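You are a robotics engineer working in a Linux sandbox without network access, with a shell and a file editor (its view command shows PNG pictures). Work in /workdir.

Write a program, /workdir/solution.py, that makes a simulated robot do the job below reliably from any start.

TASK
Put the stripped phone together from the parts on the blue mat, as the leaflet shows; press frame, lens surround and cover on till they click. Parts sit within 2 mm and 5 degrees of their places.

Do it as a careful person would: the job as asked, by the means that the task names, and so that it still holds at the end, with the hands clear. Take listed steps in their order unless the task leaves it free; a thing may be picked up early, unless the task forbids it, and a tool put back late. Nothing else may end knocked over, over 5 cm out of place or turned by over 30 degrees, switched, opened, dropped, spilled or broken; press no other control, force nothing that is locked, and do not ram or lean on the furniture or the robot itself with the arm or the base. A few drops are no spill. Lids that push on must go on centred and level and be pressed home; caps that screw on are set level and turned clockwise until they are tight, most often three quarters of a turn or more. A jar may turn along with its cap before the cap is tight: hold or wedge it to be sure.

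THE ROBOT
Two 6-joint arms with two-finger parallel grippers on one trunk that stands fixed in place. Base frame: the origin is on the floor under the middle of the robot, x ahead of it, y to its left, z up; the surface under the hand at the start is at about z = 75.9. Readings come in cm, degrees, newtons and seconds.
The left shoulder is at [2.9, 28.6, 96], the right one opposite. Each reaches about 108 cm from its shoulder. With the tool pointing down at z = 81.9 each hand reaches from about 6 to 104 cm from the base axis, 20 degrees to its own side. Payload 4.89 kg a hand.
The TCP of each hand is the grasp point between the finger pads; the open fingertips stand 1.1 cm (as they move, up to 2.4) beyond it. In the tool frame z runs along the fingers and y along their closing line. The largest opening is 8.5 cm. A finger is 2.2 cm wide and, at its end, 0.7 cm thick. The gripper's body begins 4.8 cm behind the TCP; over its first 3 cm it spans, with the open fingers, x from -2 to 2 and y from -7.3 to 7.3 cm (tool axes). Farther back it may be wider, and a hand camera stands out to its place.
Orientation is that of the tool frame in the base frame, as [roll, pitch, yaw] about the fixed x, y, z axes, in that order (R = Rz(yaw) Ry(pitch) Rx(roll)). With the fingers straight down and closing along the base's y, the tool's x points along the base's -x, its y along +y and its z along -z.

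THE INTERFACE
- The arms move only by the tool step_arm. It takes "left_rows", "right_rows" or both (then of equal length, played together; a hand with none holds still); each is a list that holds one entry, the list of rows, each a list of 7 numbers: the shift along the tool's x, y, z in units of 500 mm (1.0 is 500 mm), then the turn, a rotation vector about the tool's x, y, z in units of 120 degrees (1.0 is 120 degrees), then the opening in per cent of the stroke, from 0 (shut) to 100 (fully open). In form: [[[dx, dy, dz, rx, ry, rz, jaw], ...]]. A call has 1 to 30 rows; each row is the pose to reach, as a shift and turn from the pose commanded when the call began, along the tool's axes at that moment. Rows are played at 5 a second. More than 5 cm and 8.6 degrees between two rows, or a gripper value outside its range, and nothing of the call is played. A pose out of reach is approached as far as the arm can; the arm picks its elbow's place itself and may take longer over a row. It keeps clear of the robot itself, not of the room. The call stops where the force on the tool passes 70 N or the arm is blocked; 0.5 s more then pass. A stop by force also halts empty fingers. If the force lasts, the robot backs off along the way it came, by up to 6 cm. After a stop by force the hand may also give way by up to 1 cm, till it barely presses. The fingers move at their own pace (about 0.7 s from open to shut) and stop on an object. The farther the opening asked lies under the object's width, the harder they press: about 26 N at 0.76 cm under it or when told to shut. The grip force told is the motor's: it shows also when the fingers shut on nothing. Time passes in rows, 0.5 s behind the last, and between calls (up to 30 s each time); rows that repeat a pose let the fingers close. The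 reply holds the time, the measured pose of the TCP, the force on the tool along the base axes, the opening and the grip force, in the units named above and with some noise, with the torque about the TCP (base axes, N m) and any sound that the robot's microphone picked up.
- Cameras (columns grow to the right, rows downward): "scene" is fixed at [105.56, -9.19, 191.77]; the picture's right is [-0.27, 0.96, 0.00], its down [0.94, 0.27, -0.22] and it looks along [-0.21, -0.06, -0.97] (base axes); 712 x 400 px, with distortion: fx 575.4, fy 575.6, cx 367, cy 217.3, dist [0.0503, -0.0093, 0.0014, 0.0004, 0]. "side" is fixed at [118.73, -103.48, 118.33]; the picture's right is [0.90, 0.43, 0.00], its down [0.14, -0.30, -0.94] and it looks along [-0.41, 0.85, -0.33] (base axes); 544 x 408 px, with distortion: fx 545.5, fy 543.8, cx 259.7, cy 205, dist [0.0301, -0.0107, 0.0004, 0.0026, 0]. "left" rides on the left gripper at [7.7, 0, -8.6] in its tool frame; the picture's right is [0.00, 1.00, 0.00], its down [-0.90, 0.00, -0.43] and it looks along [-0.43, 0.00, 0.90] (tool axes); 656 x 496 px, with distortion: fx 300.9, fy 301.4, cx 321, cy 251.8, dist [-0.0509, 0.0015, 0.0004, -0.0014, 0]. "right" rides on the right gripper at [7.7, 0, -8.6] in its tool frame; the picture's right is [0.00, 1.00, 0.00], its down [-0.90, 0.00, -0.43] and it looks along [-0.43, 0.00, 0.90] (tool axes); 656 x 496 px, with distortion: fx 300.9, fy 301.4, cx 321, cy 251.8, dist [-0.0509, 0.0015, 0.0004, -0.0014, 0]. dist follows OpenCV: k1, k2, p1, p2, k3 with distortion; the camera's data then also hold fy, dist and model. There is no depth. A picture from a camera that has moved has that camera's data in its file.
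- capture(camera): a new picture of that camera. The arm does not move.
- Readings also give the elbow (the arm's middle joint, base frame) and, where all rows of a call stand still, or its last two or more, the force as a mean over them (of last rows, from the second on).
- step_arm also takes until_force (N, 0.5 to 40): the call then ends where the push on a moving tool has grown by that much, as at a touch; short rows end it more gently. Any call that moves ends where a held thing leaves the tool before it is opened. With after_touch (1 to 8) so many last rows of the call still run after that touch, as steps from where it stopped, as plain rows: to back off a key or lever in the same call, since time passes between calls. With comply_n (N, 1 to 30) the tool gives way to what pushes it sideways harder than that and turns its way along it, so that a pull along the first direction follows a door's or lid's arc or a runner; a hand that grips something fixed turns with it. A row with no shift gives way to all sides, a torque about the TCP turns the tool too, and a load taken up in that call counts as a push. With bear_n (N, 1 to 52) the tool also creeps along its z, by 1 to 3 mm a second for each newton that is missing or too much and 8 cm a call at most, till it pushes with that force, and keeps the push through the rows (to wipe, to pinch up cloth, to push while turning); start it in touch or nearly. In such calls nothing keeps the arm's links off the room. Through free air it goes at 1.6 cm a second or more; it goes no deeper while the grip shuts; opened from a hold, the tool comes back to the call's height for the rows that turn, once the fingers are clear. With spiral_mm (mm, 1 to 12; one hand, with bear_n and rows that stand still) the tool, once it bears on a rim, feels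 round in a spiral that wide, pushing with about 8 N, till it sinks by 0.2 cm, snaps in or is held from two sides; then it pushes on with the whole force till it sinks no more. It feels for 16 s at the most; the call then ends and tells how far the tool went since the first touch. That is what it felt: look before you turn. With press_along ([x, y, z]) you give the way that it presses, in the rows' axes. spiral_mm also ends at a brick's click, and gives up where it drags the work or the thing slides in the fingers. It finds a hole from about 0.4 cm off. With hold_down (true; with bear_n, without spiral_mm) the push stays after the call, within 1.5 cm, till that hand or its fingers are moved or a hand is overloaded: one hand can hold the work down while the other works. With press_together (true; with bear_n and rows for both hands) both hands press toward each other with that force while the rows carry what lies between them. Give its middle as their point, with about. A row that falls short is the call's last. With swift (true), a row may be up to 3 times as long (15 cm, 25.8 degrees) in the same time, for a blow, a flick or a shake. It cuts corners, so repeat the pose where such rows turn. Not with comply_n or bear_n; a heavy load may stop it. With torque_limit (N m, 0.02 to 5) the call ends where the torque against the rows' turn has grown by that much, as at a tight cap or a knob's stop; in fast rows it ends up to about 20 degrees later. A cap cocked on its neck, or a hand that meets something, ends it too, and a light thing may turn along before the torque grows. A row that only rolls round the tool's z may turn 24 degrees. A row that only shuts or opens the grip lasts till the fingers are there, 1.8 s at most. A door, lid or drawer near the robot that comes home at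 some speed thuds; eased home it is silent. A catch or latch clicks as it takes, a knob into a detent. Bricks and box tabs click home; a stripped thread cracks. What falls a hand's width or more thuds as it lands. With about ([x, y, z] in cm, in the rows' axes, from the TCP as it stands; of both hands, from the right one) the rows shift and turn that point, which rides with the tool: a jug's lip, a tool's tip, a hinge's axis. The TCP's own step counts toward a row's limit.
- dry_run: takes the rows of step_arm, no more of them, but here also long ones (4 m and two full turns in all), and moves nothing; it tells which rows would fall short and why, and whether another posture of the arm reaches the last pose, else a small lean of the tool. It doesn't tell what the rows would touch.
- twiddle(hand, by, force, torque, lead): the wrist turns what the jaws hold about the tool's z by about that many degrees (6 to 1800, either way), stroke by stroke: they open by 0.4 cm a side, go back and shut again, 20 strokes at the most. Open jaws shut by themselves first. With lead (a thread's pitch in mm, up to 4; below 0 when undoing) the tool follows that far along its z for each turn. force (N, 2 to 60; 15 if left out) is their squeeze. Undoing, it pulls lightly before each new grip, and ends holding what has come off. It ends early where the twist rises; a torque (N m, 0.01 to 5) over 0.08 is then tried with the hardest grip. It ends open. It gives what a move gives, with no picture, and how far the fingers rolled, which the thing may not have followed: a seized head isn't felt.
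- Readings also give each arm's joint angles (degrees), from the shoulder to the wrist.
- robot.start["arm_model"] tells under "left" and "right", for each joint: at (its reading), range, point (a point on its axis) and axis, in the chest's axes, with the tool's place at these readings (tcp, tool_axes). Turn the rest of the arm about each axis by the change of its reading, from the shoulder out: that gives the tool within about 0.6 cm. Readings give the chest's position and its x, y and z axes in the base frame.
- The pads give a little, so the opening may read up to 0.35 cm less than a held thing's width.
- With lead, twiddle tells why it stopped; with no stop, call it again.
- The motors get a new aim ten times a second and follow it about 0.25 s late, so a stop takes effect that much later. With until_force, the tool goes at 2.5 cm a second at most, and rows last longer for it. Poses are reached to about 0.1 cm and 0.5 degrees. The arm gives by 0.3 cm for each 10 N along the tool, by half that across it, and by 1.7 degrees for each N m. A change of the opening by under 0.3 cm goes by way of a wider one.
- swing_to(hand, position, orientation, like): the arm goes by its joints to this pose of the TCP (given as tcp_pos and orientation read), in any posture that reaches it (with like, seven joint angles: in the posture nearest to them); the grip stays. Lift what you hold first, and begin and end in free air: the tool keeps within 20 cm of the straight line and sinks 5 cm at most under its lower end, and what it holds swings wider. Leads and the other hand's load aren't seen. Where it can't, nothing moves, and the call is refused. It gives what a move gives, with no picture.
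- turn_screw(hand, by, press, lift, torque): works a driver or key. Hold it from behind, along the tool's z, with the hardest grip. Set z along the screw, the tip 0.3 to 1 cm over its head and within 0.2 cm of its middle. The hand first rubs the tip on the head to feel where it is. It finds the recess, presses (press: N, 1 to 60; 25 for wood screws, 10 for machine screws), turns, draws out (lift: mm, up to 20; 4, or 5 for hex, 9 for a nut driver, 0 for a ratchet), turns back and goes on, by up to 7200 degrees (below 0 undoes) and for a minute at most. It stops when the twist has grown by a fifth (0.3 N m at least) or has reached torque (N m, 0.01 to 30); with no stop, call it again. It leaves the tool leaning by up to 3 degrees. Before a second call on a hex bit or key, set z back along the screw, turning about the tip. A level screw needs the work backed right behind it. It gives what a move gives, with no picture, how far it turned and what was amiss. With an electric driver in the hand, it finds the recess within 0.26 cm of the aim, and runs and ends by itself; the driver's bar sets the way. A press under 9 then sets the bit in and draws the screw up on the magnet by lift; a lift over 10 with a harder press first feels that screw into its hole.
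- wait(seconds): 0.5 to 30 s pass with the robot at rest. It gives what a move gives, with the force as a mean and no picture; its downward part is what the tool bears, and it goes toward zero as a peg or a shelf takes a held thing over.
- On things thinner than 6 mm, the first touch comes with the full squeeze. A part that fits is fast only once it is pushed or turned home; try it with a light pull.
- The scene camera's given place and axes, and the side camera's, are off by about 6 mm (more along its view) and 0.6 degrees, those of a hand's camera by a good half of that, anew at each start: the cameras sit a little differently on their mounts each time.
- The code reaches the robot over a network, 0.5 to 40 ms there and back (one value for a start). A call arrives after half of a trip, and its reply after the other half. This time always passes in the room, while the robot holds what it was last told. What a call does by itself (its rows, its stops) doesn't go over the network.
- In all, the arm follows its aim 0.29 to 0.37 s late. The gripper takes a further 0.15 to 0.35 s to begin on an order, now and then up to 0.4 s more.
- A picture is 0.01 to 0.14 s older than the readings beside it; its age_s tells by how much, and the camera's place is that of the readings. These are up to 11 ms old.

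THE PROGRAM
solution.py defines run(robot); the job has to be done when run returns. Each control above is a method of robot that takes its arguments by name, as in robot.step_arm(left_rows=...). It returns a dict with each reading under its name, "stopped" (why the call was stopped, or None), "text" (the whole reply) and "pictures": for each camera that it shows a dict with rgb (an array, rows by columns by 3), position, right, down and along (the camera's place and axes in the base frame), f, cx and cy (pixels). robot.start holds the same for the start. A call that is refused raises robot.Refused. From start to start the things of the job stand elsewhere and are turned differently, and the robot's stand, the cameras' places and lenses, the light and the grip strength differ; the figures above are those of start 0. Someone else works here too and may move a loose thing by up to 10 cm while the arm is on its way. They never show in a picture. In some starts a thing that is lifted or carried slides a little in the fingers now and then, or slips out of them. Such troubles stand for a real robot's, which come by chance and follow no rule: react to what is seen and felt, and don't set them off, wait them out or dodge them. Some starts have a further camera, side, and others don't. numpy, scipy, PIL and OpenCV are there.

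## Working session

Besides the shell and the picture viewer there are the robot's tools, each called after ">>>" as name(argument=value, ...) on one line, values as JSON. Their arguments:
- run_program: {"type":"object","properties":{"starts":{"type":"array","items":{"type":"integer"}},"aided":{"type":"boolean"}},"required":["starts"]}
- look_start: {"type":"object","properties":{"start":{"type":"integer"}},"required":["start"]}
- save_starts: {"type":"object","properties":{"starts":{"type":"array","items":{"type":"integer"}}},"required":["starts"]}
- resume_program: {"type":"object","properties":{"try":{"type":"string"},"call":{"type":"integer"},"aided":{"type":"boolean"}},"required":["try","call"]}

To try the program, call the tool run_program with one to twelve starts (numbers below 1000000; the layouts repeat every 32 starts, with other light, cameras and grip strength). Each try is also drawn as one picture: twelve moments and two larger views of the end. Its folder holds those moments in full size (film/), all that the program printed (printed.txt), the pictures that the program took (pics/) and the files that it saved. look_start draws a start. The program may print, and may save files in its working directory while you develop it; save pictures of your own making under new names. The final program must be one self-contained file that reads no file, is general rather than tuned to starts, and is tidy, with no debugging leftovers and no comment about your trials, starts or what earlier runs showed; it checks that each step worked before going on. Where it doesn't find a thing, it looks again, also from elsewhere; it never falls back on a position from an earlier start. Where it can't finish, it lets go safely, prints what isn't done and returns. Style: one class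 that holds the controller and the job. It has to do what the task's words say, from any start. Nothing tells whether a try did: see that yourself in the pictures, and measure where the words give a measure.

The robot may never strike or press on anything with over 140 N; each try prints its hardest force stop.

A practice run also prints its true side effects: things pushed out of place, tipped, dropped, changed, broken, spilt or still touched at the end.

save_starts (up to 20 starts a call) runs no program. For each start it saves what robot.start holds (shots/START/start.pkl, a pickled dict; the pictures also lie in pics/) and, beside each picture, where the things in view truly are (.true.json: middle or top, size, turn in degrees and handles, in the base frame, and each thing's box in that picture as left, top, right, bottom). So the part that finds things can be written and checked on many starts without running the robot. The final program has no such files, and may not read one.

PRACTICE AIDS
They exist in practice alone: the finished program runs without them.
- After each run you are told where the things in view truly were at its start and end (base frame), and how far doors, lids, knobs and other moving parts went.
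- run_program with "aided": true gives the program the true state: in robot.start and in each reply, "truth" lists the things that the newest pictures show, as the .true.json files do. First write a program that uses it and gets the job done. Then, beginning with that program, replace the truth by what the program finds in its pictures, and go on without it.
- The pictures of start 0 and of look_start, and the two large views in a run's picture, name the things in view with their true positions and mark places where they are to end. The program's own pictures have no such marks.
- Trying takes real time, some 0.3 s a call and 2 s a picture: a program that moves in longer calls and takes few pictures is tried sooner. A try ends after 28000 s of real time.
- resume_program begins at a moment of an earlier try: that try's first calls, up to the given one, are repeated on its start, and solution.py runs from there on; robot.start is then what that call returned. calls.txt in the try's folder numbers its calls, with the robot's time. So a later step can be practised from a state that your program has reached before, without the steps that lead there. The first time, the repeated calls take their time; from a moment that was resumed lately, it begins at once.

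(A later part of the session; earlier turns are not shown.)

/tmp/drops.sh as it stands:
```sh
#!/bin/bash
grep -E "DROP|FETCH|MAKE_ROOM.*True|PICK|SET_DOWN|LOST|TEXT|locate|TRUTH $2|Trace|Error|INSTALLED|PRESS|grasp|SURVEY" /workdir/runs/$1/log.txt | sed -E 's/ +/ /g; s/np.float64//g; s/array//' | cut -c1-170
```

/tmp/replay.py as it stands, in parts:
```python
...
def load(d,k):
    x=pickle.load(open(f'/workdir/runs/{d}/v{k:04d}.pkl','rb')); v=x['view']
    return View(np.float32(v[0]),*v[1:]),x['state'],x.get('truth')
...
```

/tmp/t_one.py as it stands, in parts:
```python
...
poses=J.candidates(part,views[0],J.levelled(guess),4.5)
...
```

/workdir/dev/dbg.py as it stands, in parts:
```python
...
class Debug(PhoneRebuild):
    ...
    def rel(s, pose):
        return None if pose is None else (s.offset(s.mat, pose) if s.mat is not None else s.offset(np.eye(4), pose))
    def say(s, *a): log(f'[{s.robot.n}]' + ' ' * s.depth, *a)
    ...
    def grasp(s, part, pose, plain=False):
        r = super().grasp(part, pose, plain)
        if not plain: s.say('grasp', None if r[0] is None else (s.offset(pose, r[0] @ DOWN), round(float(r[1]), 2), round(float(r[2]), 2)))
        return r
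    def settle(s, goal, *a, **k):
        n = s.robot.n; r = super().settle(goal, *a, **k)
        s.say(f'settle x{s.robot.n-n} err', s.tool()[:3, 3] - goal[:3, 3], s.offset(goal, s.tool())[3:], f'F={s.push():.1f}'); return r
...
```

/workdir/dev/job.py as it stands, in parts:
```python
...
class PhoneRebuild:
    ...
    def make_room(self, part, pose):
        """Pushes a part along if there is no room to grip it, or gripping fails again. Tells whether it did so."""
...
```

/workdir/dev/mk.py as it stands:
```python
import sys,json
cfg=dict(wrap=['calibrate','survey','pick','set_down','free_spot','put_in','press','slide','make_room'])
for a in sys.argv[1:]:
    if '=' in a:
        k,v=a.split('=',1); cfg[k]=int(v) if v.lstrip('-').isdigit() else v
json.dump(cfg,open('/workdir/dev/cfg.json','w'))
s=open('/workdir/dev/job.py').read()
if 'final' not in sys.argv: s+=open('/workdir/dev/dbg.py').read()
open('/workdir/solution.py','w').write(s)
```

```bash
/tmp/drops.sh 024_start38 "phone battery"
```

```text
[280] locate battery -> [ -2.541 -12.498 -0.82 -0. 0. -0.071] [75.273 6.464 77.285]
[280] grasp (([ 0. , 0. , 1.892, -0. , -0. , -0. ]), 5.87, 0.0)
[280] grasp (([ 0. , 0. , 1.892, -0. , -0. , -0. ]), 5.87, 0.0)
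[289] TRUTH phone battery ([75.3, 6.5, 78.6], -90.0, 0, [78.3, 78.8])
[289] PICK battery -> True
[289] FETCHED after 0
[290] DROP -1.6 -7.7 0 [-1.6 -7.7 0.82 0. 0. -0. ]
[295] TRUTH phone battery ([76.4, 11.3, 77.1], -90.0, 8, [76.5, 77.7])
[299] locate battery -> [-1.475 -7.629 -1.1 -9.032 0.828 -0.06 ] [76.322 11.338 77.005]
[299] grasp (([-2.996, -0.194, 1.417, 9.032, 0. , -0. ]), 5.86, 1.88)
[299] grasp (([-2.996, -0.194, 1.417, 9.032, 0. , -0. ]), 5.86, 1.88)
[299] grasp (([-2.996, -0.194, 1.417, 9.032, 0. , -0. ]), 5.86, 1.88)
[299] grasp (([-2.996, -0.194, 1.417, 9.032, 0. , -0. ]), 5.86, 1.88)
[299] grasp (([-2.996, -0.194, 1.417, 9.032, 0. , -0. ]), 5.86, 1.88)
[299] grasp (([-2.996, -0.194, 1.417, 9.032, 0. , -0. ]), 5.86, 1.88)
[299] grasp (([-2.996, -0.194, 1.417, 9.032, 0. , -0. ]), 5.86, 1.88)
[299] grasp (([-2.996, -0.194, 1.417, 9.032, 0. , -0. ]), 5.86, 1.88)
[299] grasp (([-2.996, -0.194, 1.417, 9.032, 0. , -0. ]), 5.86, 1.88)
[299] grasp (([-2.996, -0.194, 1.417, 9.032, 0. , -0. ]), 5.86, 1.88)
[299] grasp (([-2.996, -0.194, 1.417, 9.032, 0. , -0. ]), 5.86, 1.88)
[299] grasp (([-2.996, -0.194, 1.417, 9.032, 0. , -0. ]), 5.86, 1.88)
[299] grasp (([-2.996, -0.194, 1.417, 9.032, 0. , -0. ]), 5.86, 1.88)
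[299] grasp (([-2.996, -0.194, 1.417, 9.032, 0. , -0. ]), 5.86, 1.88)
[299] grasp (([-2.996, -0.194, 1.417, 9.032, 0. , -0. ]), 5.86, 1.88)
[299] grasp (([-2.996, -0.194, 1.417, 9.032, 0. , -0. ]), 5.86, 1.88)
[299] grasp (([ 2.996, -0.194, 1.417, 9.032, 0. , -0. ]), 5.86, 1.39)
[299] grasp (([-2.996, -0.194, 1.417, 9.032, 0. , -0. ]), 5.86, 1.88)
[299] grasp (([-2.996, -0.194, 1.417, 9.032, 0. , -0. ]), 5.86, 1.88)
[299] grasp (([-2.996, -0.194, 1.417, 9.032, 0. , -0. ]), 5.86, 1.88)
[299] grasp (([-2.996, -0.194, 1.417, 9.032, 0. , -0. ]), 5.86, 1.88)
[299] grasp (([-2.996, -0.194, 1.417, 9.032, 0. , -0. ]), 5.86, 1.88)
[299] grasp (([-2.996, -0.194, 1.417, 9.032, 0. , -0. ]), 5.86, 1.88)
[299] grasp (([-2.996, -0.194, 1.417, 9.032, 0. , -0. ]), 5.86, 1.88)
[299] grasp (([-2.996, -0.194, 1.417, 9.032, 0. , -0. ]), 5.86, 1.88)
[299] grasp (([-2.996, -0.194, 1.417, 9.032, 0. , -0. ]), 5.86, 1.88)
[299] grasp (([-2.996, -0.194, 1.417, 9.032, 0. , -0. ]), 5.86, 1.34)
[299] grasp (([-2.996, -0.194, 1.417, 9.032, 0. , -0. ]), 5.86, 1.34)
[299] grasp (([-2.996, -0.194, 1.417, 9.032, 0. , -0. ]), 5.86, 0.0)
[299] grasp (([-2.996, -0.194, 1.417, 9.032, 0. , -0. ]), 5.86, 0.0)
[299] grasp (([-1.997, -0.194, 1.417, 9.032, 0. , -0. ]), 5.86, 0.0)
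[299] grasp (([-1.997, -0.194, 1.417, 9.032, 0. , -0. ]), 5.86, 0.0)
[299] grasp (([-0.999, -0.194, 1.417, 9.032, 0. , -0. ]), 5.86, 0.0)
[343] MAKE_ROOM battery -> True
[346] TRUTH phone battery ([70.1, 11.2, 77.1], -90.0, 8, [76.5, 77.8])
[350] locate battery -> [-7.773 -7.734 -1.169 -8.223 -0.191 0.455] [70.024 11.21 76.935]
[350] grasp (([-2.996, -0.183, 1.459, 8.224, 0. , -0. ]), 5.87, 0.02)
[350] grasp (([-2.996, -0.183, 1.459, 8.224, 0. , -0. ]), 5.87, 0.02)
[358] TRUTH phone battery ([70.1, 11.2, 78.0], -90.0, 8, [77.4, 78.6])
[358] PICK battery -> True
[364] SET_DOWN -> None
[367] TRUTH phone battery ([75.2, 6.4, 77.5], -90.0, 0, [77.3, 77.7])
[371] locate battery -> [ -2.622 -12.57 -0.82 -0. -0. -0.23 ] [75.194 6.393 77.285]
[371] grasp (([ 0. , 0. , 1.892, 0. , -0. , 0. ]), 5.87, 0.0)
[371] grasp (([ 0. , 0. , 1.892, 0. , -0. , 0. ]), 5.87, 0.0)
[380] TRUTH phone battery ([75.3, 6.3, 78.5], -90.0, 0, [78.3, 78.8])
[380] PICK battery -> True
[380] FETCHED after 2
[381] DROP -1.5 -6.6 0 [-1.5 -6.6 0.82 0. 0. -0. ]
[386] TRUTH phone battery ([76.4, 12.4, 77.7], -91.0, 17, [76.5, 78.8])
[390] locate battery -> [-1.441 -6.474 -0.615 15.344 2.179 -0.974] [76.352 12.493 77.49 ]
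[390] grasp (([-2.996, 0.1 , 1.69 , -3.83 , 0. , 0. ]), 5.88, 0.77)
[390] grasp (([-2.996, 0.1 , 1.69 , -3.83 , 0. , 0. ]), 5.88, 0.77)
[390] grasp (([2.996, 0. , 1.892, 0. , 0. , 0. ]), 5.87, 0.31)
[390] grasp (([2.996, 0. , 1.892, 0. , 0. , 0. ]), 5.87, 0.31)
[390] grasp (([1.997, 0. , 1.892, 0. , 0. , 0. ]), 5.87, 0.27)
[390] grasp (([1.997, 0. , 1.892, 0. , 0. , 0. ]), 5.87, 0.27)
[390] grasp (([-2.996, 0.1 , 1.69 , -3.83 , 0. , 0. ]), 5.88, 0.77)
[390] grasp (([-2.996, 0.1 , 1.69 , -3.83 , 0. , 0. ]), 5.88, 0.77)
[390] grasp (([-2.996, 0.1 , 1.69 , -3.83 , 0. , 0. ]), 5.88, 0.77)
[390] grasp (([-2.996, 0.1 , 1.69 , -3.83 , 0. , 0. ]), 5.88, 0.77)
[390] grasp (([-2.996, 0.1 , 1.69 , -3.83 , 0. , 0. ]), 5.88, 0.77)
[390] grasp (([-2.996, 0.1 , 1.69 , -3.83 , 0. , 0. ]), 5.88, 0.77)
[390] grasp (([-2.996, 0. , 1.892, 0. , 0. , 0. ]), 5.87, 0.08)
[390] grasp (([-2.996, -0. , 1.892, 0. , 0. , 0. ]), 5.87, 0.08)
[390] grasp (([-2.996, 0. , 1.892, 0. , 0. , 0. ]), 5.87, 0.08)
[390] grasp (([-2.996, 0.1 , 1.69 , -3.83 , 0. , 0. ]), 5.88, 0.0)
[390] grasp (([-2.996, 0.1 , 1.69 , -3.83 , 0. , 0. ]), 5.88, 0.0)
[390] grasp (([-1.997, 0.1 , 1.69 , -3.83 , 0. , 0. ]), 5.88, 0.01)
[390] grasp (([-1.997, 0.1 , 1.69 , -3.83 , 0. , 0. ]), 5.88, 0.01)
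[390] grasp (([-1.997, 0.1 , 1.69 , -3.83 , 0. , 0. ]), 5.88, 0.01)
[390] grasp (([-1.997, 0.174, 1.488, -7.66 , 0. , 0. ]), 5.87, 0.0)
[390] grasp (([-1.997, 0.174, 1.488, -7.66 , 0. , 0. ]), 5.87, 0.0)
[390] grasp (([-2.996, 0.174, 1.488, -7.66 , 0. , 0. ]), 5.87, 0.71)
[426] MAKE_ROOM battery -> True
[429] TRUTH phone battery ([71.1, 12.6, 77.8], -92.0, 21, [76.5, 79.0])
[433] locate battery -> [-6.745 -6.173 -0.593 18.207 0.109 -2.735] [71.047 12.774 77.512]
[433] grasp (([-2.996, 0.168, 1.508, -7.279, -0. , -0. ]), 5.87, 0.17)
[433] grasp (([-2.996, 0.168, 1.508, -7.279, -0. , -0. ]), 5.87, 0.17)
 [441] TEXT stopped in row 4 (left hand): the held thing left the tool; the commanded pose is now the measured one stopped in row 4 (left hand): the held thing left the t
[441] !!! LOST battery [-6.724 -6.126 -1.383 0. 0. -2.586]
[443] PICK battery -> False
[446] TRUTH phone battery ([71.2, 12.6, 77.8], -92.0, 21, [76.5, 79.0])
[450] locate battery -> [-6.63 -6.183 -0.534 18.281 -0.059 -2.761] [71.163 12.765 77.571]
[450] grasp (([-2.996, 0.168, 1.506, -7.31 , -0. , -0. ]), 5.87, 0.12)
[450] grasp (([-2.996, 0.168, 1.506, -7.31 , -0. , -0. ]), 5.87, 0.12)
[460] PICK battery -> False
[463] TRUTH phone battery ([71.3, 12.5, 77.7], -92.0, 21, [76.5, 79.0])
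[467] locate battery -> [-6.494 -6.308 -0.526 18.091 0.263 -2.298] [71.298 12.64 77.579]
[467] grasp (([-1.997, 0. , 1.892, -0. , 0. , 0. ]), 5.87, 0.2)
[467] grasp (([-2.996, 0. , 1.892, -0. , 0. , 0. ]), 5.87, 0.19)
[467] grasp (([-2.996, 0. , 1.892, -0. , 0. , 0. ]), 5.87, 0.19)
[467] grasp (([-2.996, 0. , 1.892, -0. , 0. , 0. ]), 5.87, 0.19)
[467] grasp (([-2.996, 0. , 1.892, -0. , 0. , 0. ]), 5.87, 0.19)
[467] grasp (([-2.996, 0.167, 1.51 , -7.232, 0. , 0. ]), 5.87, 0.86)
[467] grasp (([-2.996, 0.167, 1.51 , -7.232, 0. , 0. ]), 5.87, 0.86)
[467] grasp (([-2.996, 0.167, 1.51 , -7.232, 0. , 0. ]), 5.87, 0.86)
[467] grasp (([-2.996, 0.167, 1.51 , -7.232, 0. , 0. ]), 5.87, 0.86)
[467] grasp (([-2.996, 0.167, 1.51 , -7.232, 0. , 0. ]), 5.87, 0.86)
[467] grasp (([-2.996, 0.167, 1.51 , -7.232, 0. , 0. ]), 5.87, 0.86)
[467] grasp (([-2.996, 0.167, 1.51 , -7.232, 0. , 0. ]), 5.87, 0.86)
[467] grasp (([ 2.996, 0.095, 1.701, -3.616, 0. , 0. ]), 5.88, 0.43)
[467] grasp (([ 2.996, 0.095, 1.701, -3.616, 0. , 0. ]), 5.88, 0.19)
[467] grasp (([ 2.996, 0.095, 1.701, -3.616, 0. , 0. ]), 5.88, 0.19)
[467] grasp (([ 1.997, 0.095, 1.701, -3.616, 0. , 0. ]), 5.88, 0.18)
[467] grasp (([ 1.997, 0.095, 1.701, -3.616, 0. , 0. ]), 5.88, 0.18)
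[467] grasp (([-2.996, 0.167, 1.51 , -7.232, 0. , 0. ]), 5.87, 0.1)
[467] grasp (([-2.996, 0.167, 1.51 , -7.232, 0. , 0. ]), 5.87, 0.1)
[467] grasp (([ -2.996, 0.216, 1.323, -10.848, 0. , 0. ]), 5.84, 0.0)
[467] grasp (([ -2.996, 0.216, 1.323, -10.848, 0. , 0. ]), 5.84, 0.0)
[467] grasp (([ -1.997, 0.244, 1.142, -14.464, 0. , 0. ]), 5.78, 0.0)
[467] grasp (([ -1.997, 0.244, 1.142, -14.464, 0. , 0. ]), 5.78, 0.0)
[467] grasp (([ -0.999, 0.244, 1.142, -14.464, 0. , 0. ]), 5.78, 0.0)
[467] grasp (([ -0.999, 0.244, 1.142, -14.464, 0. , 0. ]), 5.78, 0.0)
[467] grasp (([-2.996, 0.095, 1.701, -3.616, 0. , 0. ]), 5.88, 0.13)
[489] MAKE_ROOM battery -> True
[492] TRUTH phone battery ([69.6, 11.3, 77.6], -75.0, 19, [76.5, 78.8])
[496] locate battery -> [-8.448 -7.195 -0.266 10.943 3.259 14.11 ] [69.348 11.747 77.839]
[496] grasp (([-0.999, 0. , 1.892, -0. , -0. , -0. ]), 5.87, 0.0)
[496] grasp (([-0.999, 0. , 1.892, -0. , -0. , -0. ]), 5.87, 0.0)
[504] PICK battery -> False
[511] locate battery -> [-8.298 -7.553 -0.689 15.504 2.024 15.244] [69.499 11.388 77.416]
[511] grasp (([ -1.997, 0.225, 1.28 , -11.692, -0. , -0. ]), 5.83, 0.0)
[511] grasp (([ -1.997, 0.225, 1.28 , -11.692, -0. , -0. ]), 5.83, 0.0)
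[520] TRUTH phone battery ([69.6, 11.3, 78.6], -75.0, 19, [77.4, 79.7])
[520] PICK battery -> True
[526] SET_DOWN -> None
[529] TRUTH phone battery ([75.4, 6.3, 77.5], -88.0, 0, [77.3, 77.7])
[533] locate battery -> [ -2.471 -12.711 -0.82 -0. -0. 1.761] [75.345 6.252 77.285]
[533] grasp (([-0. , 0. , 1.892, 0. , 0. , -0. ]), 5.87, 0.0)
[533] grasp (([-0. , 0. , 1.892, 0. , 0. , -0. ]), 5.87, 0.0)
[541] TRUTH phone battery ([75.4, 6.3, 78.5], -88.0, 0, [78.3, 78.8])
[541] PICK battery -> True
[541] FETCHED after 6
[542] DROP -2 -8.8 0 [-2. -8.8 0.82 0. 0. -0. ]
[547] TRUTH phone battery ([75.9, 10.2, 77.2], -90.0, 10, [76.5, 77.9])
[551] locate battery -> [ -1.961 -8.798 -1.068 -10.193 0.045 -0.009] [75.841 10.167 77.036]
[551] grasp (([ 0. , -0. , 1.892, 0. , -0. , -0. ]), 5.87, 1.21)
[551] grasp (([ 0. , -0. , 1.892, 0. , -0. , -0. ]), 5.87, 1.21)
[551] grasp (([ 0. , -0. , 1.892, 0. , -0. , -0. ]), 5.87, 1.21)
[551] grasp (([ 0. , -0. , 1.892, 0. , -0. , -0. ]), 5.87, 1.21)
[551] grasp (([ 0. , -0. , 1.892, 0. , -0. , -0. ]), 5.87, 1.21)
[551] grasp (([ 0. , -0. , 1.892, 0. , -0. , -0. ]), 5.87, 1.21)
[551] grasp (([ 0. , -0. , 1.892, 0. , -0. , -0. ]), 5.87, 1.21)
[551] grasp (([ 0. , -0. , 1.892, 0. , -0. , -0. ]), 5.87, 1.21)
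[551] grasp (([ 0. , -0. , 1.892, 0. , -0. , -0. ]), 5.87, 1.21)
[551] grasp (([ 0. , -0. , 1.892, 0. , -0. , -0. ]), 5.87, 1.21)
[551] grasp (([ 0. , -0. , 1.892, 0. , -0. , -0. ]), 5.87, 1.21)
[551] grasp (([ 0. , -0. , 1.892, 0. , -0. , -0. ]), 5.87, 1.21)
[551] grasp (([ 0. , -0. , 1.892, 0. , -0. , -0. ]), 5.87, 1.21)
[551] grasp (([-0.999, 0. , 1.892, 0. , -0. , -0. ]), 5.87, 1.21)
[551] grasp (([-0.999, -0. , 1.892, 0. , -0. , -0. ]), 5.87, 1.21)
[551] grasp (([-1.997, -0. , 1.892, 0. , -0. , -0. ]), 5.87, 1.21)
[551] grasp (([-1.997, 0. , 1.892, 0. , -0. , -0. ]), 5.87, 1.21)
[551] grasp (([-0. , -0.209, 1.357, 10.193, -0. , -0. ]), 5.85, 1.39)
[551] grasp (([-0. , -0.209, 1.357, 10.193, -0. , -0. ]), 5.85, 1.63)
[551] grasp (([ 0. , -0. , 1.892, 0. , -0. , -0. ]), 5.87, 1.21)
[551] grasp (([ 0. , -0. , 1.892, 0. , -0. , -0. ]), 5.87, 1.21)
[551] grasp (([ 0. , -0. , 1.892, 0. , -0. , -0. ]), 5.87, 1.21)
[551] grasp (([ 0. , -0. , 1.892, 0. , -0. , -0. ]), 5.87, 1.21)
[551] grasp (([ 0.999, -0. , 1.892, 0. , -0. , -0. ]), 5.87, 1.21)
[551] grasp (([ 0.999, 0. , 1.892, 0. , -0. , -0. ]), 5.87, 1.21)
[551] grasp (([ 1.997, -0. , 1.892, 0. , -0. , -0. ]), 5.87, 1.21)
[551] grasp (([-1.997, -0. , 1.892, 0. , -0. , -0. ]), 5.87, 1.21)
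[551] grasp (([-2.996, -0. , 1.892, 0. , -0. , -0. ]), 5.87, 0.97)
[551] grasp (([-2.996, -0. , 1.892, 0. , -0. , -0. ]), 5.87, 0.97)
[551] grasp (([-2.996, -0.209, 1.357, 10.193, -0. , -0. ]), 5.85, 0.01)
[551] grasp (([-2.996, -0.209, 1.357, 10.193, -0. , -0. ]), 5.85, 0.01)
[551] grasp (([-1.997, -0.209, 1.357, 10.193, -0. , -0. ]), 5.85, 0.01)
[551] grasp (([-1.997, -0.209, 1.357, 10.193, -0. , -0. ]), 5.85, 0.01)
[551] grasp (([-0.999, -0.209, 1.357, 10.193, -0. , -0. ]), 5.85, 0.01)
[551] grasp (([-0.999, -0.209, 1.357, 10.193, -0. , -0. ]), 5.85, 0.01)
[598] MAKE_ROOM battery -> True
[601] TRUTH phone battery ([70.1, 10.1, 77.2], -90.0, 10, [76.5, 78.0])
[605] locate battery -> [ -7.791 -8.906 -1.105 -11.059 -0.46 0.333] [70.011 10.037 76.999]
[605] grasp (([-2.996, -0.218, 1.312, 11.06 , -0. , -0. ]), 5.84, 0.13)
[605] grasp (([-2.996, -0.218, 1.312, 11.06 , -0. , -0. ]), 5.84, 0.13)
[613] TRUTH phone battery ([70.1, 10.0, 78.0], -89.0, 11, [77.3, 78.8])
[613] PICK battery -> True
[619] SET_DOWN -> None
[622] TRUTH phone battery ([75.4, 6.5, 77.5], -90.0, 0, [77.3, 77.7])
[626] locate battery -> [ -2.438 -12.52 -0.82 -0. -0. 0.18 ] [75.377 6.443 77.285]
[626] grasp (([ 0. , 0. , 1.892, -0. , -0. , 0. ]), 5.87, 0.0)
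[626] grasp (([ 0. , 0. , 1.892, -0. , -0. , 0. ]), 5.87, 0.0)
[636] TRUTH phone battery ([75.4, 6.5, 78.6], -90.0, 0, [78.3, 78.8])
[636] PICK battery -> True
[636] FETCHED after 2
[637] DROP -1.5 -7.4 0 [-1.5 -7.4 0.82 0. 0. -0. ]
[642] TRUTH phone battery ([76.5, 11.7, 77.4], -90.0, 14, [76.5, 78.4])
[646] locate battery -> [-1.46 -7.284 -0.498 7.952 2.952 -1.739] [76.336 11.682 77.606]
[646] grasp (([-2.996, -0. , 1.892, 0. , 0. , -0. ]), 5.87, 0.18)
[646] grasp (([-2.996, -0. , 1.892, 0. , 0. , -0. ]), 5.87, 0.18)
[655] PICK battery -> False
[658] TRUTH phone battery ([76.5, 11.6, 77.4], -90.0, 14, [76.5, 78.3])
[662] locate battery -> [-1.385 -7.425 -0.765 8.753 0.477 -0.171] [76.412 11.541 77.339]
[662] grasp (([-2.996, 0. , 1.892, -0. , 0. , -0. ]), 5.87, 0.59)
[662] grasp (([-2.996, 0. , 1.892, -0. , 0. , -0. ]), 5.87, 0.59)
[662] grasp (([ 2.996, 0. , 1.892, -0. , 0. , -0. ]), 5.87, 0.52)
[662] grasp (([ 2.996, -0. , 1.892, -0. , 0. , -0. ]), 5.87, 0.52)
[662] grasp (([ 1.997, 0. , 1.892, -0. , 0. , -0. ]), 5.87, 0.51)
[662] grasp (([ 1.997, 0. , 1.892, -0. , 0. , -0. ]), 5.87, 0.51)
[662] grasp (([ 0.999, 0. , 1.892, -0. , 0. , -0. ]), 5.87, 0.5)
[662] grasp (([ 0.999, 0. , 1.892, -0. , 0. , -0. ]), 5.87, 0.5)
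[662] grasp (([ 0. , -0. , 1.892, -0. , 0. , -0. ]), 5.87, 0.49)
[662] grasp (([ 0. , 0. , 1.892, -0. , 0. , -0. ]), 5.87, 0.49)
[662] grasp (([-0.999, 0. , 1.892, -0. , 0. , -0. ]), 5.87, 0.48)
[662] grasp (([-0.999, 0. , 1.892, -0. , 0. , -0. ]), 5.87, 0.48)
[662] grasp (([-1.997, 0. , 1.892, -0. , 0. , -0. ]), 5.87, 0.48)
[662] grasp (([-1.997, 0. , 1.892, -0. , 0. , -0. ]), 5.87, 0.48)
[662] grasp (([-2.996, 0. , 1.892, -0. , 0. , -0. ]), 5.87, 0.47)
[662] grasp (([-2.996, 0. , 1.892, -0. , 0. , -0. ]), 5.87, 0.47)
[662] grasp (([-2.996, 0. , 1.892, -0. , 0. , -0. ]), 5.87, 0.47)
[662] grasp (([-2.996, 0. , 1.892, -0. , 0. , -0. ]), 5.87, 0.59)
[662] grasp (([-2.996, 0. , 1.892, -0. , 0. , -0. ]), 5.87, 0.59)
[662] grasp (([-2.996, 0. , 1.892, -0. , 0. , -0. ]), 5.87, 0.59)
[662] grasp (([-2.996, 0. , 1.892, -0. , 0. , -0. ]), 5.87, 0.59)
[662] grasp (([-2.996, 0. , 1.892, -0. , 0. , -0. ]), 5.87, 0.59)
[662] grasp (([-2.996, -0. , 1.892, -0. , 0. , -0. ]), 5.87, 0.59)
[662] grasp (([-2.996, 0. , 1.892, -0. , 0. , -0. ]), 5.87, 0.49)
[662] grasp (([-2.996, 0. , 1.892, -0. , 0. , -0. ]), 5.87, 0.47)
[662] grasp (([-2.996, 0. , 1.892, -0. , 0. , -0. ]), 5.87, 0.47)
[662] grasp (([-2.996, 0. , 1.892, -0. , 0. , -0. ]), 5.87, 0.09)
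[662] grasp (([-2.996, 0. , 1.892, -0. , 0. , -0. ]), 5.87, 0.09)
[662] grasp (([-1.997, 0. , 1.892, -0. , 0. , -0. ]), 5.87, 0.1)
[662] grasp (([-2.996, 0. , 1.892, -0. , 0. , -0. ]), 5.87, 0.0)
[662] grasp (([-2.996, 0. , 1.892, -0. , 0. , -0. ]), 5.87, 0.0)
[662] grasp (([-1.997, 0. , 1.892, -0. , 0. , -0. ]), 5.87, 0.0)
[662] grasp (([-1.997, -0. , 1.892, -0. , 0. , -0. ]), 5.87, 0.0)
[705] MAKE_ROOM battery -> True
[708] TRUTH phone battery ([70.3, 11.5, 77.4], -90.0, 14, [76.5, 78.3])
[712] locate battery -> [-7.517 -7.393 -0.908 13.359 0.103 0.032] [70.28 11.551 77.197]
[712] grasp (([ -2.996, 0.238, 1.197, -13.359, 0. , -0. ]), 5.8, 0.01)
[712] grasp (([ -2.996, 0.238, 1.197, -13.359, 0. , -0. ]), 5.8, 0.01)
[715] PICK battery -> False
[722] locate battery -> [-7.511 -7.354 -0.862 12.691 0.226 -0.245] [70.286 11.591 77.243]
[722] grasp (([-2.996, 0.109, 1.668, -4.23 , -0. , 0. ]), 5.88, 0.09)
[722] grasp (([-2.996, 0.109, 1.668, -4.23 , -0. , 0. ]), 5.88, 0.09)
[729] !!! LOST battery [-7.462 -7.364 -1.62 0. 0. -0.327]
[731] PICK battery -> False
[738] locate battery -> [-7.51 -7.354 -0.85 11.986 0.178 -0.282] [70.287 11.591 77.254]
[738] grasp (([-1.997, 0. , 1.892, 0. , -0. , 0. ]), 5.87, 0.11)
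[738] grasp (([-1.997, 0. , 1.892, 0. , -0. , 0. ]), 5.87, 0.11)
[750] TRUTH phone battery ([70.4, 11.6, 78.4], -91.0, 14, [77.5, 79.4])
[750] PICK battery -> True
[750] FETCHED after 4
[751] DROP -1.3 -5.6 0 [-1.3 -5.6 0.82 0. 0. -0. ]
[756] TRUTH phone battery ([76.6, 13.5, 77.8], -90.0, 23, [76.5, 79.2])
[762] locate battery -> [-1.263 -4.964 -0.398 10.746 0.097 -0.228] [76.525 14.003 77.707]
[762] grasp (([ 0. , -0. , 1.892, -0. , 0. , -0. ]), 5.87, 0.0)
[762] grasp (([ 0. , -0. , 1.892, -0. , 0. , -0. ]), 5.87, 0.0)
[770] PICK battery -> False
[773] TRUTH phone battery ([76.6, 13.7, 77.9], -90.0, 24, [76.5, 79.3])
[779] locate battery -> [-1.329 -4.629 0.22 15.668 2.438 -1.976] [76.458 14.337 78.325]
[779] grasp (([ 0. , 0. , 1.892, -0. , 0. , -0. ]), 5.87, 0.0)
[779] grasp (([ 0. , 0. , 1.892, -0. , 0. , -0. ]), 5.87, 0.0)
[793] PICK battery -> False
[802] locate battery -> [-1.295 -4.698 0.081 16.356 2.775 -2.303] [76.492 14.269 78.186]
[802] grasp (([-0.999, 0. , 1.892, 0. , 0. , -0. ]), 5.87, 0.0)
[802] grasp (([-0.999, 0. , 1.892, 0. , 0. , -0. ]), 5.87, 0.0)
[812] PICK battery -> False
[819] SURVEY -> None
[827] locate battery -> [-1.376 -4.539 0.381 15.493 3.974 -2.672] [76.411 14.427 78.485]
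[827] grasp (([ 0.999, -0. , 1.892, 0. , 0. , 0. ]), 5.87, 0.0)
[827] grasp (([ 0.999, -0. , 1.892, 0. , 0. , 0. ]), 5.87, 0.0)
[837] PICK battery -> False
[846] locate battery -> [-1.302 -4.701 0.124 16.466 3.342 -2.42 ] [76.485 14.266 78.228]
[846] grasp (([ 0.999, 0.106, 1.676, -4.095, 0. , 0. ]), 5.88, 0.0)
[846] grasp (([0. , 0. , 1.892, 0. , 0. , 0. ]), 5.87, 0.0)
[846] grasp (([ 0. , 0.182, 1.46 , -8.189, 0. , 0. ]), 5.87, 0.0)
[846] grasp (([-0. , 0. , 1.892, 0. , 0. , 0. ]), 5.87, 0.0)
[846] grasp (([-0. , 0. , 1.892, 0. , 0. , 0. ]), 5.87, 0.0)
[846] grasp (([0. , 0. , 1.892, 0. , 0. , 0. ]), 5.87, 0.0)
[846] grasp (([0. , 0. , 1.892, 0. , 0. , 0. ]), 5.87, 0.0)
[846] grasp (([0. , 0. , 1.892, 0. , 0. , 0. ]), 5.87, 0.0)
[846] grasp (([0. , 0. , 1.892, 0. , 0. , 0. ]), 5.87, 0.0)
[846] grasp (([0. , 0. , 1.892, 0. , 0. , 0. ]), 5.87, 0.0)
[846] grasp (([-0. , 0. , 1.892, 0. , 0. , 0. ]), 5.87, 0.0)
[846] grasp (([ 0. , -0. , 1.892, 0. , 0. , 0. ]), 5.87, 0.0)
[846] grasp (([0. , 0. , 1.892, 0. , 0. , 0. ]), 5.87, 0.0)
[846] grasp (([0. , 0. , 1.892, 0. , 0. , 0. ]), 5.87, 0.0)
[846] grasp (([0. , 0. , 1.892, 0. , 0. , 0. ]), 5.87, 0.0)
[846] grasp (([0. , 0. , 1.892, 0. , 0. , 0. ]), 5.87, 0.0)
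[846] grasp (([-0. , 0. , 1.892, 0. , 0. , 0. ]), 5.87, 0.0)
[846] grasp (([0. , 0. , 1.892, 0. , 0. , 0. ]), 5.87, 0.0)
[846] grasp (([-0. , 0. , 1.892, 0. , 0. , 0. ]), 5.87, 0.0)
[846] grasp (([0. , 0. , 1.892, 0. , 0. , 0. ]), 5.87, 0.0)
[846] grasp (([0. , 0. , 1.892, 0. , 0. , 0. ]), 5.87, 0.0)
[846] grasp (([0. , 0. , 1.892, 0. , 0. , 0. ]), 5.87, 0.0)
[846] grasp (([ -1.997, 0.23 , 1.25 , -12.284, 0. , 0. ]), 5.82, 0.47)
[846] grasp (([0. , 0. , 1.892, 0. , 0. , 0. ]), 5.87, 0.0)
[846] grasp (([ 0. , 0.182, 1.46 , -8.189, 0. , 0. ]), 5.87, 0.0)
[846] grasp (([0. , 0. , 1.892, 0. , 0. , 0. ]), 5.87, 0.0)
[846] grasp (([-0. , 0. , 1.892, 0. , 0. , 0. ]), 5.87, 0.0)
[846] grasp (([-0. , 0. , 1.892, 0. , 0. , 0. ]), 5.87, 0.0)
[846] grasp (([-1.997, 0. , 1.892, 0. , 0. , 0. ]), 5.87, 0.0)
[846] grasp (([-2.996, 0.106, 1.676, -4.095, 0. , 0. ]), 5.88, 0.05)
[846] grasp (([-2.996, 0.182, 1.46 , -8.189, 0. , 0. ]), 5.87, 0.0)
[846] grasp (([-2.996, 0.182, 1.46 , -8.189, 0. , 0. ]), 5.87, 0.0)
[846] grasp (([ -1.997, 0.23 , 1.25 , -12.284, 0. , 0. ]), 5.82, 0.0)
[846] grasp (([ -1.997, 0.23 , 1.25 , -12.284, 0. , 0. ]), 5.82, 0.0)
[846] grasp (([ 0. , 0.251, 1.049, -16.378, 0. , 0. ]), 5.74, 0.01)
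[846] grasp (([ -0. , 0.251, 1.049, -16.378, 0. , 0. ]), 5.74, 0.01)
[846] grasp (([ 0. , 0.251, 1.049, -16.378, 0. , 0. ]), 5.74, 0.01)
[846] grasp (([ 0. , 0.251, 1.049, -16.378, 0. , 0. ]), 5.74, 0.01)
[846] grasp (([-0.999, 0.106, 1.676, -4.095, 0. , 0. ]), 5.88, 0.0)
[846] grasp (([-0.999, 0. , 1.892, 0. , 0. , 0. ]), 5.87, 0.0)
[846] grasp (([0. , 0. , 1.892, 0. , 0. , 0. ]), 5.87, 0.0)
[846] grasp (([0. , 0. , 1.892, 0. , 0. , 0. ]), 5.87, 0.0)
[867] MAKE_ROOM battery -> True
[870] TRUTH phone battery ([77.8, 13.1, 77.8], -92.0, 21, [76.5, 79.0])
[876] locate battery -> [ 0.029 -5.707 -0.702 16.648 0.262 -1.782] [77.819 13.264 77.403]
[876] grasp (([ 2.996, 0. , 1.892, 0. , 0. , -0. ]), 5.87, 0.33)
[876] grasp (([ 2.996, 0. , 1.892, 0. , 0. , -0. ]), 5.87, 0.33)
[876] grasp (([ 2.996, 0. , 1.892, 0. , 0. , -0. ]), 5.87, 0.33)
[876] grasp (([ 2.996, 0. , 1.892, 0. , 0. , -0. ]), 5.87, 0.33)
[894] MAKE_ROOM battery -> True
[897] TRUTH phone battery ([77.8, 12.3, 77.5], -90.0, 16, [76.5, 78.5])
[903] locate battery -> [-0.188 -6.483 0.112 4.404 6.064 -2.037] [77.605 12.488 78.217]
[903] grasp (([-0.999, -0. , 1.892, -0. , -0. , -0. ]), 5.87, 0.01)
[903] grasp (([-0.999, -0. , 1.892, -0. , -0. , -0. ]), 5.87, 0.01)
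[912] PICK battery -> False
[921] locate battery -> [-0.061 -6.458 -0.82 -0. 0. -0.115] [77.732 12.513 77.285]
[921] grasp (([ 0. , 0. , 1.892, 0. , -0. , -0. ]), 5.87, 1.16)
[921] grasp (([ 0. , 0. , 1.892, 0. , -0. , -0. ]), 5.87, 1.16)
[930] !!! LOST battery [-0.096 -6.371 -1.344 0. 0. -0.005]
[932] PICK battery -> False
[939] SURVEY -> None
[947] locate battery -> [-0.066 -6.481 -0.719 11.306 0.523 -0.203] [77.727 12.49 77.386]
[947] grasp (([ 2.996, -0. , 1.892, -0. , -0. , -0. ]), 5.87, 0.5)
[947] grasp (([ 2.996, 0. , 1.892, -0. , -0. , -0. ]), 5.87, 0.5)
[947] grasp (([-2.996, 0. , 1.892, -0. , -0. , -0. ]), 5.87, 0.72)
[947] grasp (([ 2.996, -0. , 1.892, -0. , -0. , -0. ]), 5.87, 0.5)
[957] !!! LOST battery [-0.197 -6.46 -1.344 0. 0. -0.345]
[959] PICK battery -> False
[968] locate battery -> [-0.057 -6.479 -0.675 11.489 0.119 -0.249] [77.736 12.492 77.429]
[968] grasp (([ 2.996, 0. , 1.892, -0. , -0. , 0. ]), 5.87, 0.42)
[968] grasp (([ 1.997, 0. , 1.892, -0. , -0. , 0. ]), 5.87, 0.42)
[968] grasp (([ 2.996, 0. , 1.892, -0. , -0. , 0. ]), 5.87, 0.42)
[968] grasp (([ 2.996, 0. , 1.892, -0. , -0. , 0. ]), 5.87, 0.42)
[968] grasp (([-0. , 0. , 1.892, -0. , -0. , 0. ]), 5.87, 0.71)
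[968] grasp (([ 2.996, 0. , 1.892, -0. , -0. , 0. ]), 5.87, 0.42)
[977] !!! LOST battery [-0.117 -6.354 -1.344 0. 0. -0.226]
[979] PICK battery -> False
[988] locate battery -> [-0.07 -6.493 -0.713 11.307 0.639 -0.281] [77.724 12.478 77.392]
[988] grasp (([ 2.996, 0. , 1.892, -0. , 0. , -0. ]), 5.87, 0.5)
[988] grasp (([ 2.996, 0. , 1.892, -0. , 0. , -0. ]), 5.87, 0.5)
[988] grasp (([-2.996, 0. , 1.892, -0. , 0. , -0. ]), 5.87, 0.71)
[988] grasp (([ 2.996, 0. , 1.892, -0. , 0. , -0. ]), 5.87, 0.5)
[996] !!! LOST battery [-0.09 -6.496 -1.344 0. 0. -0.184]
[998] PICK battery -> False
[1001] TRUTH phone battery ([77.8, 12.2, 77.5], -90.0, 16, [76.5, 78.5])
[1005] SURVEY -> None
[1013] locate battery -> [-0.055 -6.484 -0.82 -0. 0. -0.084] [77.738 12.487 77.285]
[1013] grasp (([-0.999, -0. , 1.892, 0. , 0. , 0. ]), 5.87, 1.16)
[1013] grasp (([-0.999, -0. , 1.892, 0. , 0. , 0. ]), 5.87, 1.16)
[1022] !!! LOST battery [ 0.046 -6.508 -1.344 0. 0. -0.105]
[1024] PICK battery -> False
[1033] locate battery -> [-0.065 -6.539 -0.72 11.426 0.509 -0.183] [77.728 12.432 77.384]
[1033] grasp (([ 2.996, 0. , 1.892, -0. , 0. , 180. ]), 5.87, 0.5)
[1033] grasp (([ 1.997, -0. , 1.892, -0. , 0. , -0. ]), 5.87, 0.49)
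[1033] grasp (([ 2.996, 0. , 1.892, -0. , 0. , -0. ]), 5.87, 0.5)
[1033] grasp (([ 2.996, 0. , 1.892, -0. , 0. , -0. ]), 5.87, 0.5)
[1033] grasp (([-2.996, 0. , 1.892, -0. , 0. , -0. ]), 5.87, 0.73)
[1033] grasp (([ 2.996, 0. , 1.892, -0. , 0. , 180. ]), 5.87, 0.5)
[1041] !!! LOST battery [-0.075 -6.627 -1.344 0. 0. -0.135]
[1043] PICK battery -> False
[1052] locate battery -> [-0.061 -6.542 -0.719 11.178 0.089 -0.097] [77.732 12.43 77.386]
[1052] grasp (([ 2.996, 0. , 1.892, 0. , 0. , -0. ]), 5.87, 0.48)
[1052] grasp (([ 1.997, -0. , 1.892, 0. , 0. , -0. ]), 5.87, 0.48)
[1052] grasp (([ 2.996, 0. , 1.892, 0. , 0. , -0. ]), 5.87, 0.48)
[1052] grasp (([ 2.996, 0. , 1.892, 0. , 0. , -0. ]), 5.87, 0.48)
[1052] grasp (([-0.999, 0. , 1.892, 0. , 0. , -0. ]), 5.87, 0.73)
[1052] grasp (([ 2.996, 0. , 1.892, 0. , 0. , -0. ]), 5.87, 0.48)
[1060] !!! LOST battery [-0.085 -6.342 -1.344 0. 0. -0.125]
[1062] PICK battery -> False
[1069] SURVEY -> None
[1077] locate battery -> [-0.056 -6.54 -0.719 11.112 0.258 -0.078] [77.737 12.431 77.386]
[1077] grasp (([ 2.996, 0. , 1.892, 0. , -0. , 180. ]), 5.87, 0.49)
[1077] grasp (([ 1.997, 0. , 1.892, 0. , 0. , -0. ]), 5.87, 0.49)
[1077] grasp (([ 2.996, 0. , 1.892, 0. , 0. , -0. ]), 5.87, 0.49)
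[1077] grasp (([ 2.996, 0. , 1.892, 0. , 0. , -0. ]), 5.87, 0.49)
[1077] grasp (([-0.999, 0. , 1.892, 0. , 0. , -0. ]), 5.87, 0.73)
[1077] grasp (([ 2.996, 0. , 1.892, 0. , -0. , 180. ]), 5.87, 0.49)
[1085] !!! LOST battery [-0.027 -6.622 -1.344 0. 0. 0.075]
[1087] PICK battery -> False
[1096] locate battery -> [-0.171 -6.614 0.014 4.749 5.244 -2.216] [77.623 12.357 78.118]
[1096] grasp (([-1.997, 0. , 1.892, -0. , 0. , 0. ]), 5.87, 0.0)
[1096] grasp (([-1.997, 0. , 1.892, -0. , 0. , 0. ]), 5.87, 0.0)
[1096] grasp (([-0.999, 0. , 1.892, -0. , 0. , 0. ]), 5.87, 0.0)
[1096] grasp (([-1.997, 0. , 1.892, -0. , 0. , 0. ]), 5.87, 0.0)
[1096] grasp (([-1.997, 0. , 1.892, -0. , 0. , 0. ]), 5.87, 0.0)
[1096] grasp (([-1.997, -0. , 1.892, -0. , 0. , 0. ]), 5.87, 0.0)
[1096] grasp (([-1.997, -0. , 1.892, -0. , 0. , 0. ]), 5.87, 0.0)
[1096] grasp (([-1.997, -0. , 1.892, -0. , 0. , 0. ]), 5.87, 0.0)
[1096] grasp (([-1.997, 0. , 1.892, -0. , 0. , 0. ]), 5.87, 0.0)
[1096] grasp (([-1.997, -0. , 1.892, -0. , 0. , 0. ]), 5.87, 0.0)
[1096] grasp (([-1.997, -0. , 1.892, -0. , 0. , 0. ]), 5.87, 0.0)
[1096] grasp (([-1.997, -0. , 1.892, -0. , 0. , 0. ]), 5.87, 0.0)
[1096] grasp (([-2.996, 0. , 1.892, -0. , 0. , 0. ]), 5.87, 0.0)
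[1096] grasp (([-2.996, 0. , 1.892, -0. , 0. , 0. ]), 5.87, 0.0)
[1096] grasp (([-1.997, -0. , 1.892, -0. , 0. , 0. ]), 5.87, 0.0)
[1096] grasp (([-1.997, 0. , 1.892, -0. , 0. , 0. ]), 5.87, 0.0)
[1096] grasp (([-1.997, -0. , 1.892, -0. , 0. , 0. ]), 5.87, 0.0)
[1096] grasp (([-1.997, 0. , 1.892, -0. , 0. , 0. ]), 5.87, 0.0)
[1096] grasp (([-1.997, -0. , 1.892, -0. , 0. , 0. ]), 5.87, 0.0)
[1096] grasp (([-0.999, 0. , 1.892, -0. , 0. , 0. ]), 5.87, 0.01)
[1096] grasp (([-0.999, -0. , 1.892, -0. , 0. , 0. ]), 5.87, 0.01)
[1096] grasp (([ 0. , 0. , 1.892, -0. , 0. , 0. ]), 5.87, 0.0)
[1096] grasp (([-0. , 0. , 1.892, -0. , 0. , 0. ]), 5.87, 0.0)
[1096] grasp (([-0. , -0. , 1.892, -0. , 0. , 0. ]), 5.87, 0.0)
[1096] grasp (([-0. , 0. , 1.892, -0. , 0. , 0. ]), 5.87, 0.0)
[1096] grasp (([ 0. , -0. , 1.892, -0. , 0. , 0. ]), 5.87, 0.0)
[1096] grasp (([-0. , 0. , 1.892, -0. , 0. , 0. ]), 5.87, 0.0)
[1096] grasp (([-0. , 0. , 1.892, -0. , 0. , 0. ]), 5.87, 0.0)
[1096] grasp (([ 0. , 0. , 1.892, -0. , 0. , 0. ]), 5.87, 0.0)
[1096] grasp (([-0. , 0. , 1.892, -0. , 0. , 0. ]), 5.87, 0.0)
[1096] grasp (([-0. , 0. , 1.892, -0. , 0. , 0. ]), 5.87, 0.0)
[1096] grasp (([ 0. , 0. , 1.892, -0. , 0. , 0. ]), 5.87, 0.0)
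[1096] grasp (([ 0. , -0. , 1.892, -0. , 0. , 0. ]), 5.87, 0.0)
[1096] grasp (([-0. , 0. , 1.892, -0. , 0. , 0. ]), 5.87, 0.0)
[1096] grasp (([ 0. , 0. , 1.892, -0. , 0. , 0. ]), 5.87, 0.0)
[1115] MAKE_ROOM battery -> True
[1115] INSTALLED False
```

```bash
cd /workdir; python3 - <<'E'
p='/workdir/dev/dbg.py'; s=open(p).read()
s=s.replace("if not plain: s.say('grasp'","if not plain and not s.quiet: s.say('grasp'")
s=s.replace("    def settle(s, goal","    def make_room(s, *a):\n        s.quiet += 1; r = super().make_room(*a); s.quiet -= 1\n        if r: s.say('MAKE_ROOM', a[0].name, '-> True', s.rel(s.poses[a[0].name])[:2])\n        return r\n    def settle(s, goal")
open(p,'w').write(s)
E
sed -i "s/,'make_room'\]/]/" dev/mk.py; cat /tmp/t_loc.py; cat /tmp/replay.py; cat /tmp/t_one.py; ls runs/024_start38/v0*.pkl | wc -l
```

```text
from replay import *
import os
V=os.environ.get('V')
def calib(d,J):
    f=f'/tmp/cal_{d}.pkl'
    if not os.path.exists(f):
        vs=[load(d,k) for k in keys(d) if k<=19]; Q=mk(d,vs[2][1]); Q.mount_fix=np.eye(4); pose=Q.mat; S=[]
        for view in [v[0] for v in vs[1:2]+vs[3:8]]:
            seen=Q.fit_widely(CHASSIS,Q.search(CHASSIS,view,pose,5,12)[0][1],[view],FREE)[0]; S.append((view,seen)); pose=Q.levelled(seen)
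        pose=Q.reconcile(S,pose); rise=J.mat[2,3]-pose[2,3]
        pickle.dump(Q.shift(*(rise*view.camera[2,:3]))@Q.mount_fix,open(f,'wb'))
    J.mount_fix=pickle.load(open(f,'rb'))
for d in sys.argv[2:]:
    K=keys(d); L=open(f'/workdir/runs/{d}/log.txt').read().split('\n')
    s0=int(next(re.match(r'\[(\d+)\]',l)[1] for l in L if 'SURVEY' in l)); over=[load(d,k)[0] for k in K if k<=s0][-3:]
    for l in L:
        m=re.match(r'\[(\d+)\] === INSTALL',l)
        if m: first=next(k for k in K if k>int(m[1])); prev=int(m[1])
        m=re.match(r'\[(\d+)\] locate (.*?) -> (.*)',l)
        if not m or not re.search(sys.argv[1],m[2]): continue
        k=int(m[1]); i=K.index(k); vs=[load(d,q) for q in K[i-2:i+1]]
        if any(v[0].opening>1 for v in vs): vs=vs[-1:]
        J=mk(d,vs[0][1]); part=NAMES[m[2]]; calib(d,J)
        fv=load(d,first); J.earlier=(fv[1]['poses'].get(part.name),over+[fv[0]])
        views=[v[0] for v in vs]; guess=J.poses[part.name]
        if np.hypot(*(views[0].tool[:2,3]-guess[:2,3]))>12: guess=J.seat(part)
        poses=J.candidates(part,views[0],J.levelled(guess),4.5)
        fits=[f for p in poses for f in J.refine(part,p,views) if f[0]>0.3]
        fits.sort(key=lambda fit: J.doubt(part, fit[1], guess) - fit[0])
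        seen=[]; t=true_of(vs[-1][2],m[2])
        print(d[4:],k,f'{m[2][:9]:9s}','guess',J.offset(J.mat,guess)[:3],'true',t and (np.array(t[0])-J.mat[:3,3]).round(1).tolist(),t and t[1:],end=' ')
        if not fits: print('none')
        for merit,pose in fits:
            if any(np.linalg.norm((pose-q)[:2,3])<1 for q in seen): continue
            bg=[J.merit(part,pose,[v],NUDGED)[0] for v in J.earlier[1]]
            print(' '*20 if seen else '',f'{merit:.2f} d={J.doubt(part,pose,guess):.2f}',J.offset(J.mat,pose),'bg',np.array(bg),'VETO' if J.mistaken(part,pose,merit) else ''); seen.append(pose)
            if not V and not J.mistaken(part,pose,merit): break
import sys,pickle,glob,re,numpy as np,importlib
sys.path.insert(0,'/workdir/dev')
np.set_printoptions(suppress=True, precision=2, linewidth=200)
import job
from job import *
NAMES={p.name:p for p in (*LEAFLET,CHASSIS)}
TN={'logic board':'logic board','large camera':'large camera','small camera':'small camera','socket board':'socket board','loudspeaker':'phone loudspeaker','vibration motor':'vibration motor','battery':'phone battery','inner frame':'inner frame','lens surround':'lens surround','cover':'teal phone cover','chassis':'phone chassis'}
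class R: pass
def load(d,k):
    x=pickle.load(open(f'/workdir/runs/{d}/v{k:04d}.pkl','rb')); v=x['view']
    return View(np.float32(v[0]),*v[1:]),x['state'],x.get('truth')
def mk(d,state,cls=PhoneRebuild):
    r=R(); r.start=pickle.load(open(f'/workdir/shots/{int(d.split("start")[1])%32}/start.pkl','rb'))
    J=cls(r); J.__dict__.update(state); J.pads=[(Shape(*a),b) for a,b in J.pads]; J.held=NAMES.get(J.held); return J
def true_of(truth,name):
    if not truth: return None
    th=truth['things'] if isinstance(truth,dict) else truth
    return next(((t['centre'],t['yaw']+90,t['tilt']) for t in th if t['name']==TN[name]),None)
def keys(d): return [int(f[-8:-4]) for f in sorted(glob.glob(f'/workdir/runs/{d}/v*.pkl'))]
from replay import *
import cv2
from mont import mont
d,k,name=sys.argv[1],int(sys.argv[2]),sys.argv[3]
K=keys(d); i=K.index(k); vs=[load(d,q) for q in K[i-2:i+1]]; J=mk(d,vs[0][1]); part=NAMES[name]
import os
if os.path.exists(f'/tmp/cal_{d}.pkl'): J.mount_fix=pickle.load(open(f'/tmp/cal_{d}.pkl','rb'))
views=[v[0] for v in vs]; guess=J.poses[name]
poses=J.candidates(part,views[0],J.levelled(guess),4.5)
fits=[f for p in poses for f in J.refine(part,p,views)]
fits.sort(key=lambda fit: J.doubt(part, fit[1], guess) - fit[0])
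for m,p in fits[:10]: print(f'{m:.2f} d={J.doubt(part,p,guess):.2f} like={J.likeness(part,p,views):.2f}',J.offset(J.mat,p))
flat=next(p for m,p in fits if J.tilt(p)<0.5); ims=[]
for p in (fits[0][1],flat):
  for v in views:
    px=J.project(v,J.apply(p,J.contour(part,p,v)[0])); c=px.mean(0); r=int(np.abs(px-c).max()*1.6); lo=np.maximum((c-r).astype(int),0); z=360/(2*r)
    im=cv2.resize(v.rgb[lo[1]:lo[1]+2*r,lo[0]:lo[0]+2*r,::-1].astype(np.uint8),None,fx=z,fy=z,interpolation=cv2.INTER_CUBIC)
    for q in px: cv2.circle(im,tuple(np.rint(((q-lo+.5)*z-.5)*16).astype(int).tolist()),20,(0,0,255),-1,cv2.LINE_AA,4)
    ims.append(im)
mont(ims,3,'/tmp/one.png')
116
```

```bash
cd /workdir/runs/024_start38; python3 - <<'E'
import pickle, cv2, numpy as np, glob
ks=sorted(int(f[1:5]) for f in glob.glob('v*.pkl'))
rows=[]
for last in (762,903):
    sel=[k for k in ks if k<=last][-3:]
    print(sel)
    rows.append(np.hstack([pickle.load(open(f'v{k:04d}.pkl','rb'))['view'][0][20:400,90:570,::-1] for k in sel]))
cv2.imwrite('/tmp/a.png', np.vstack(rows))
E
```

```text
[758, 760, 762]
[899, 901, 903]
```

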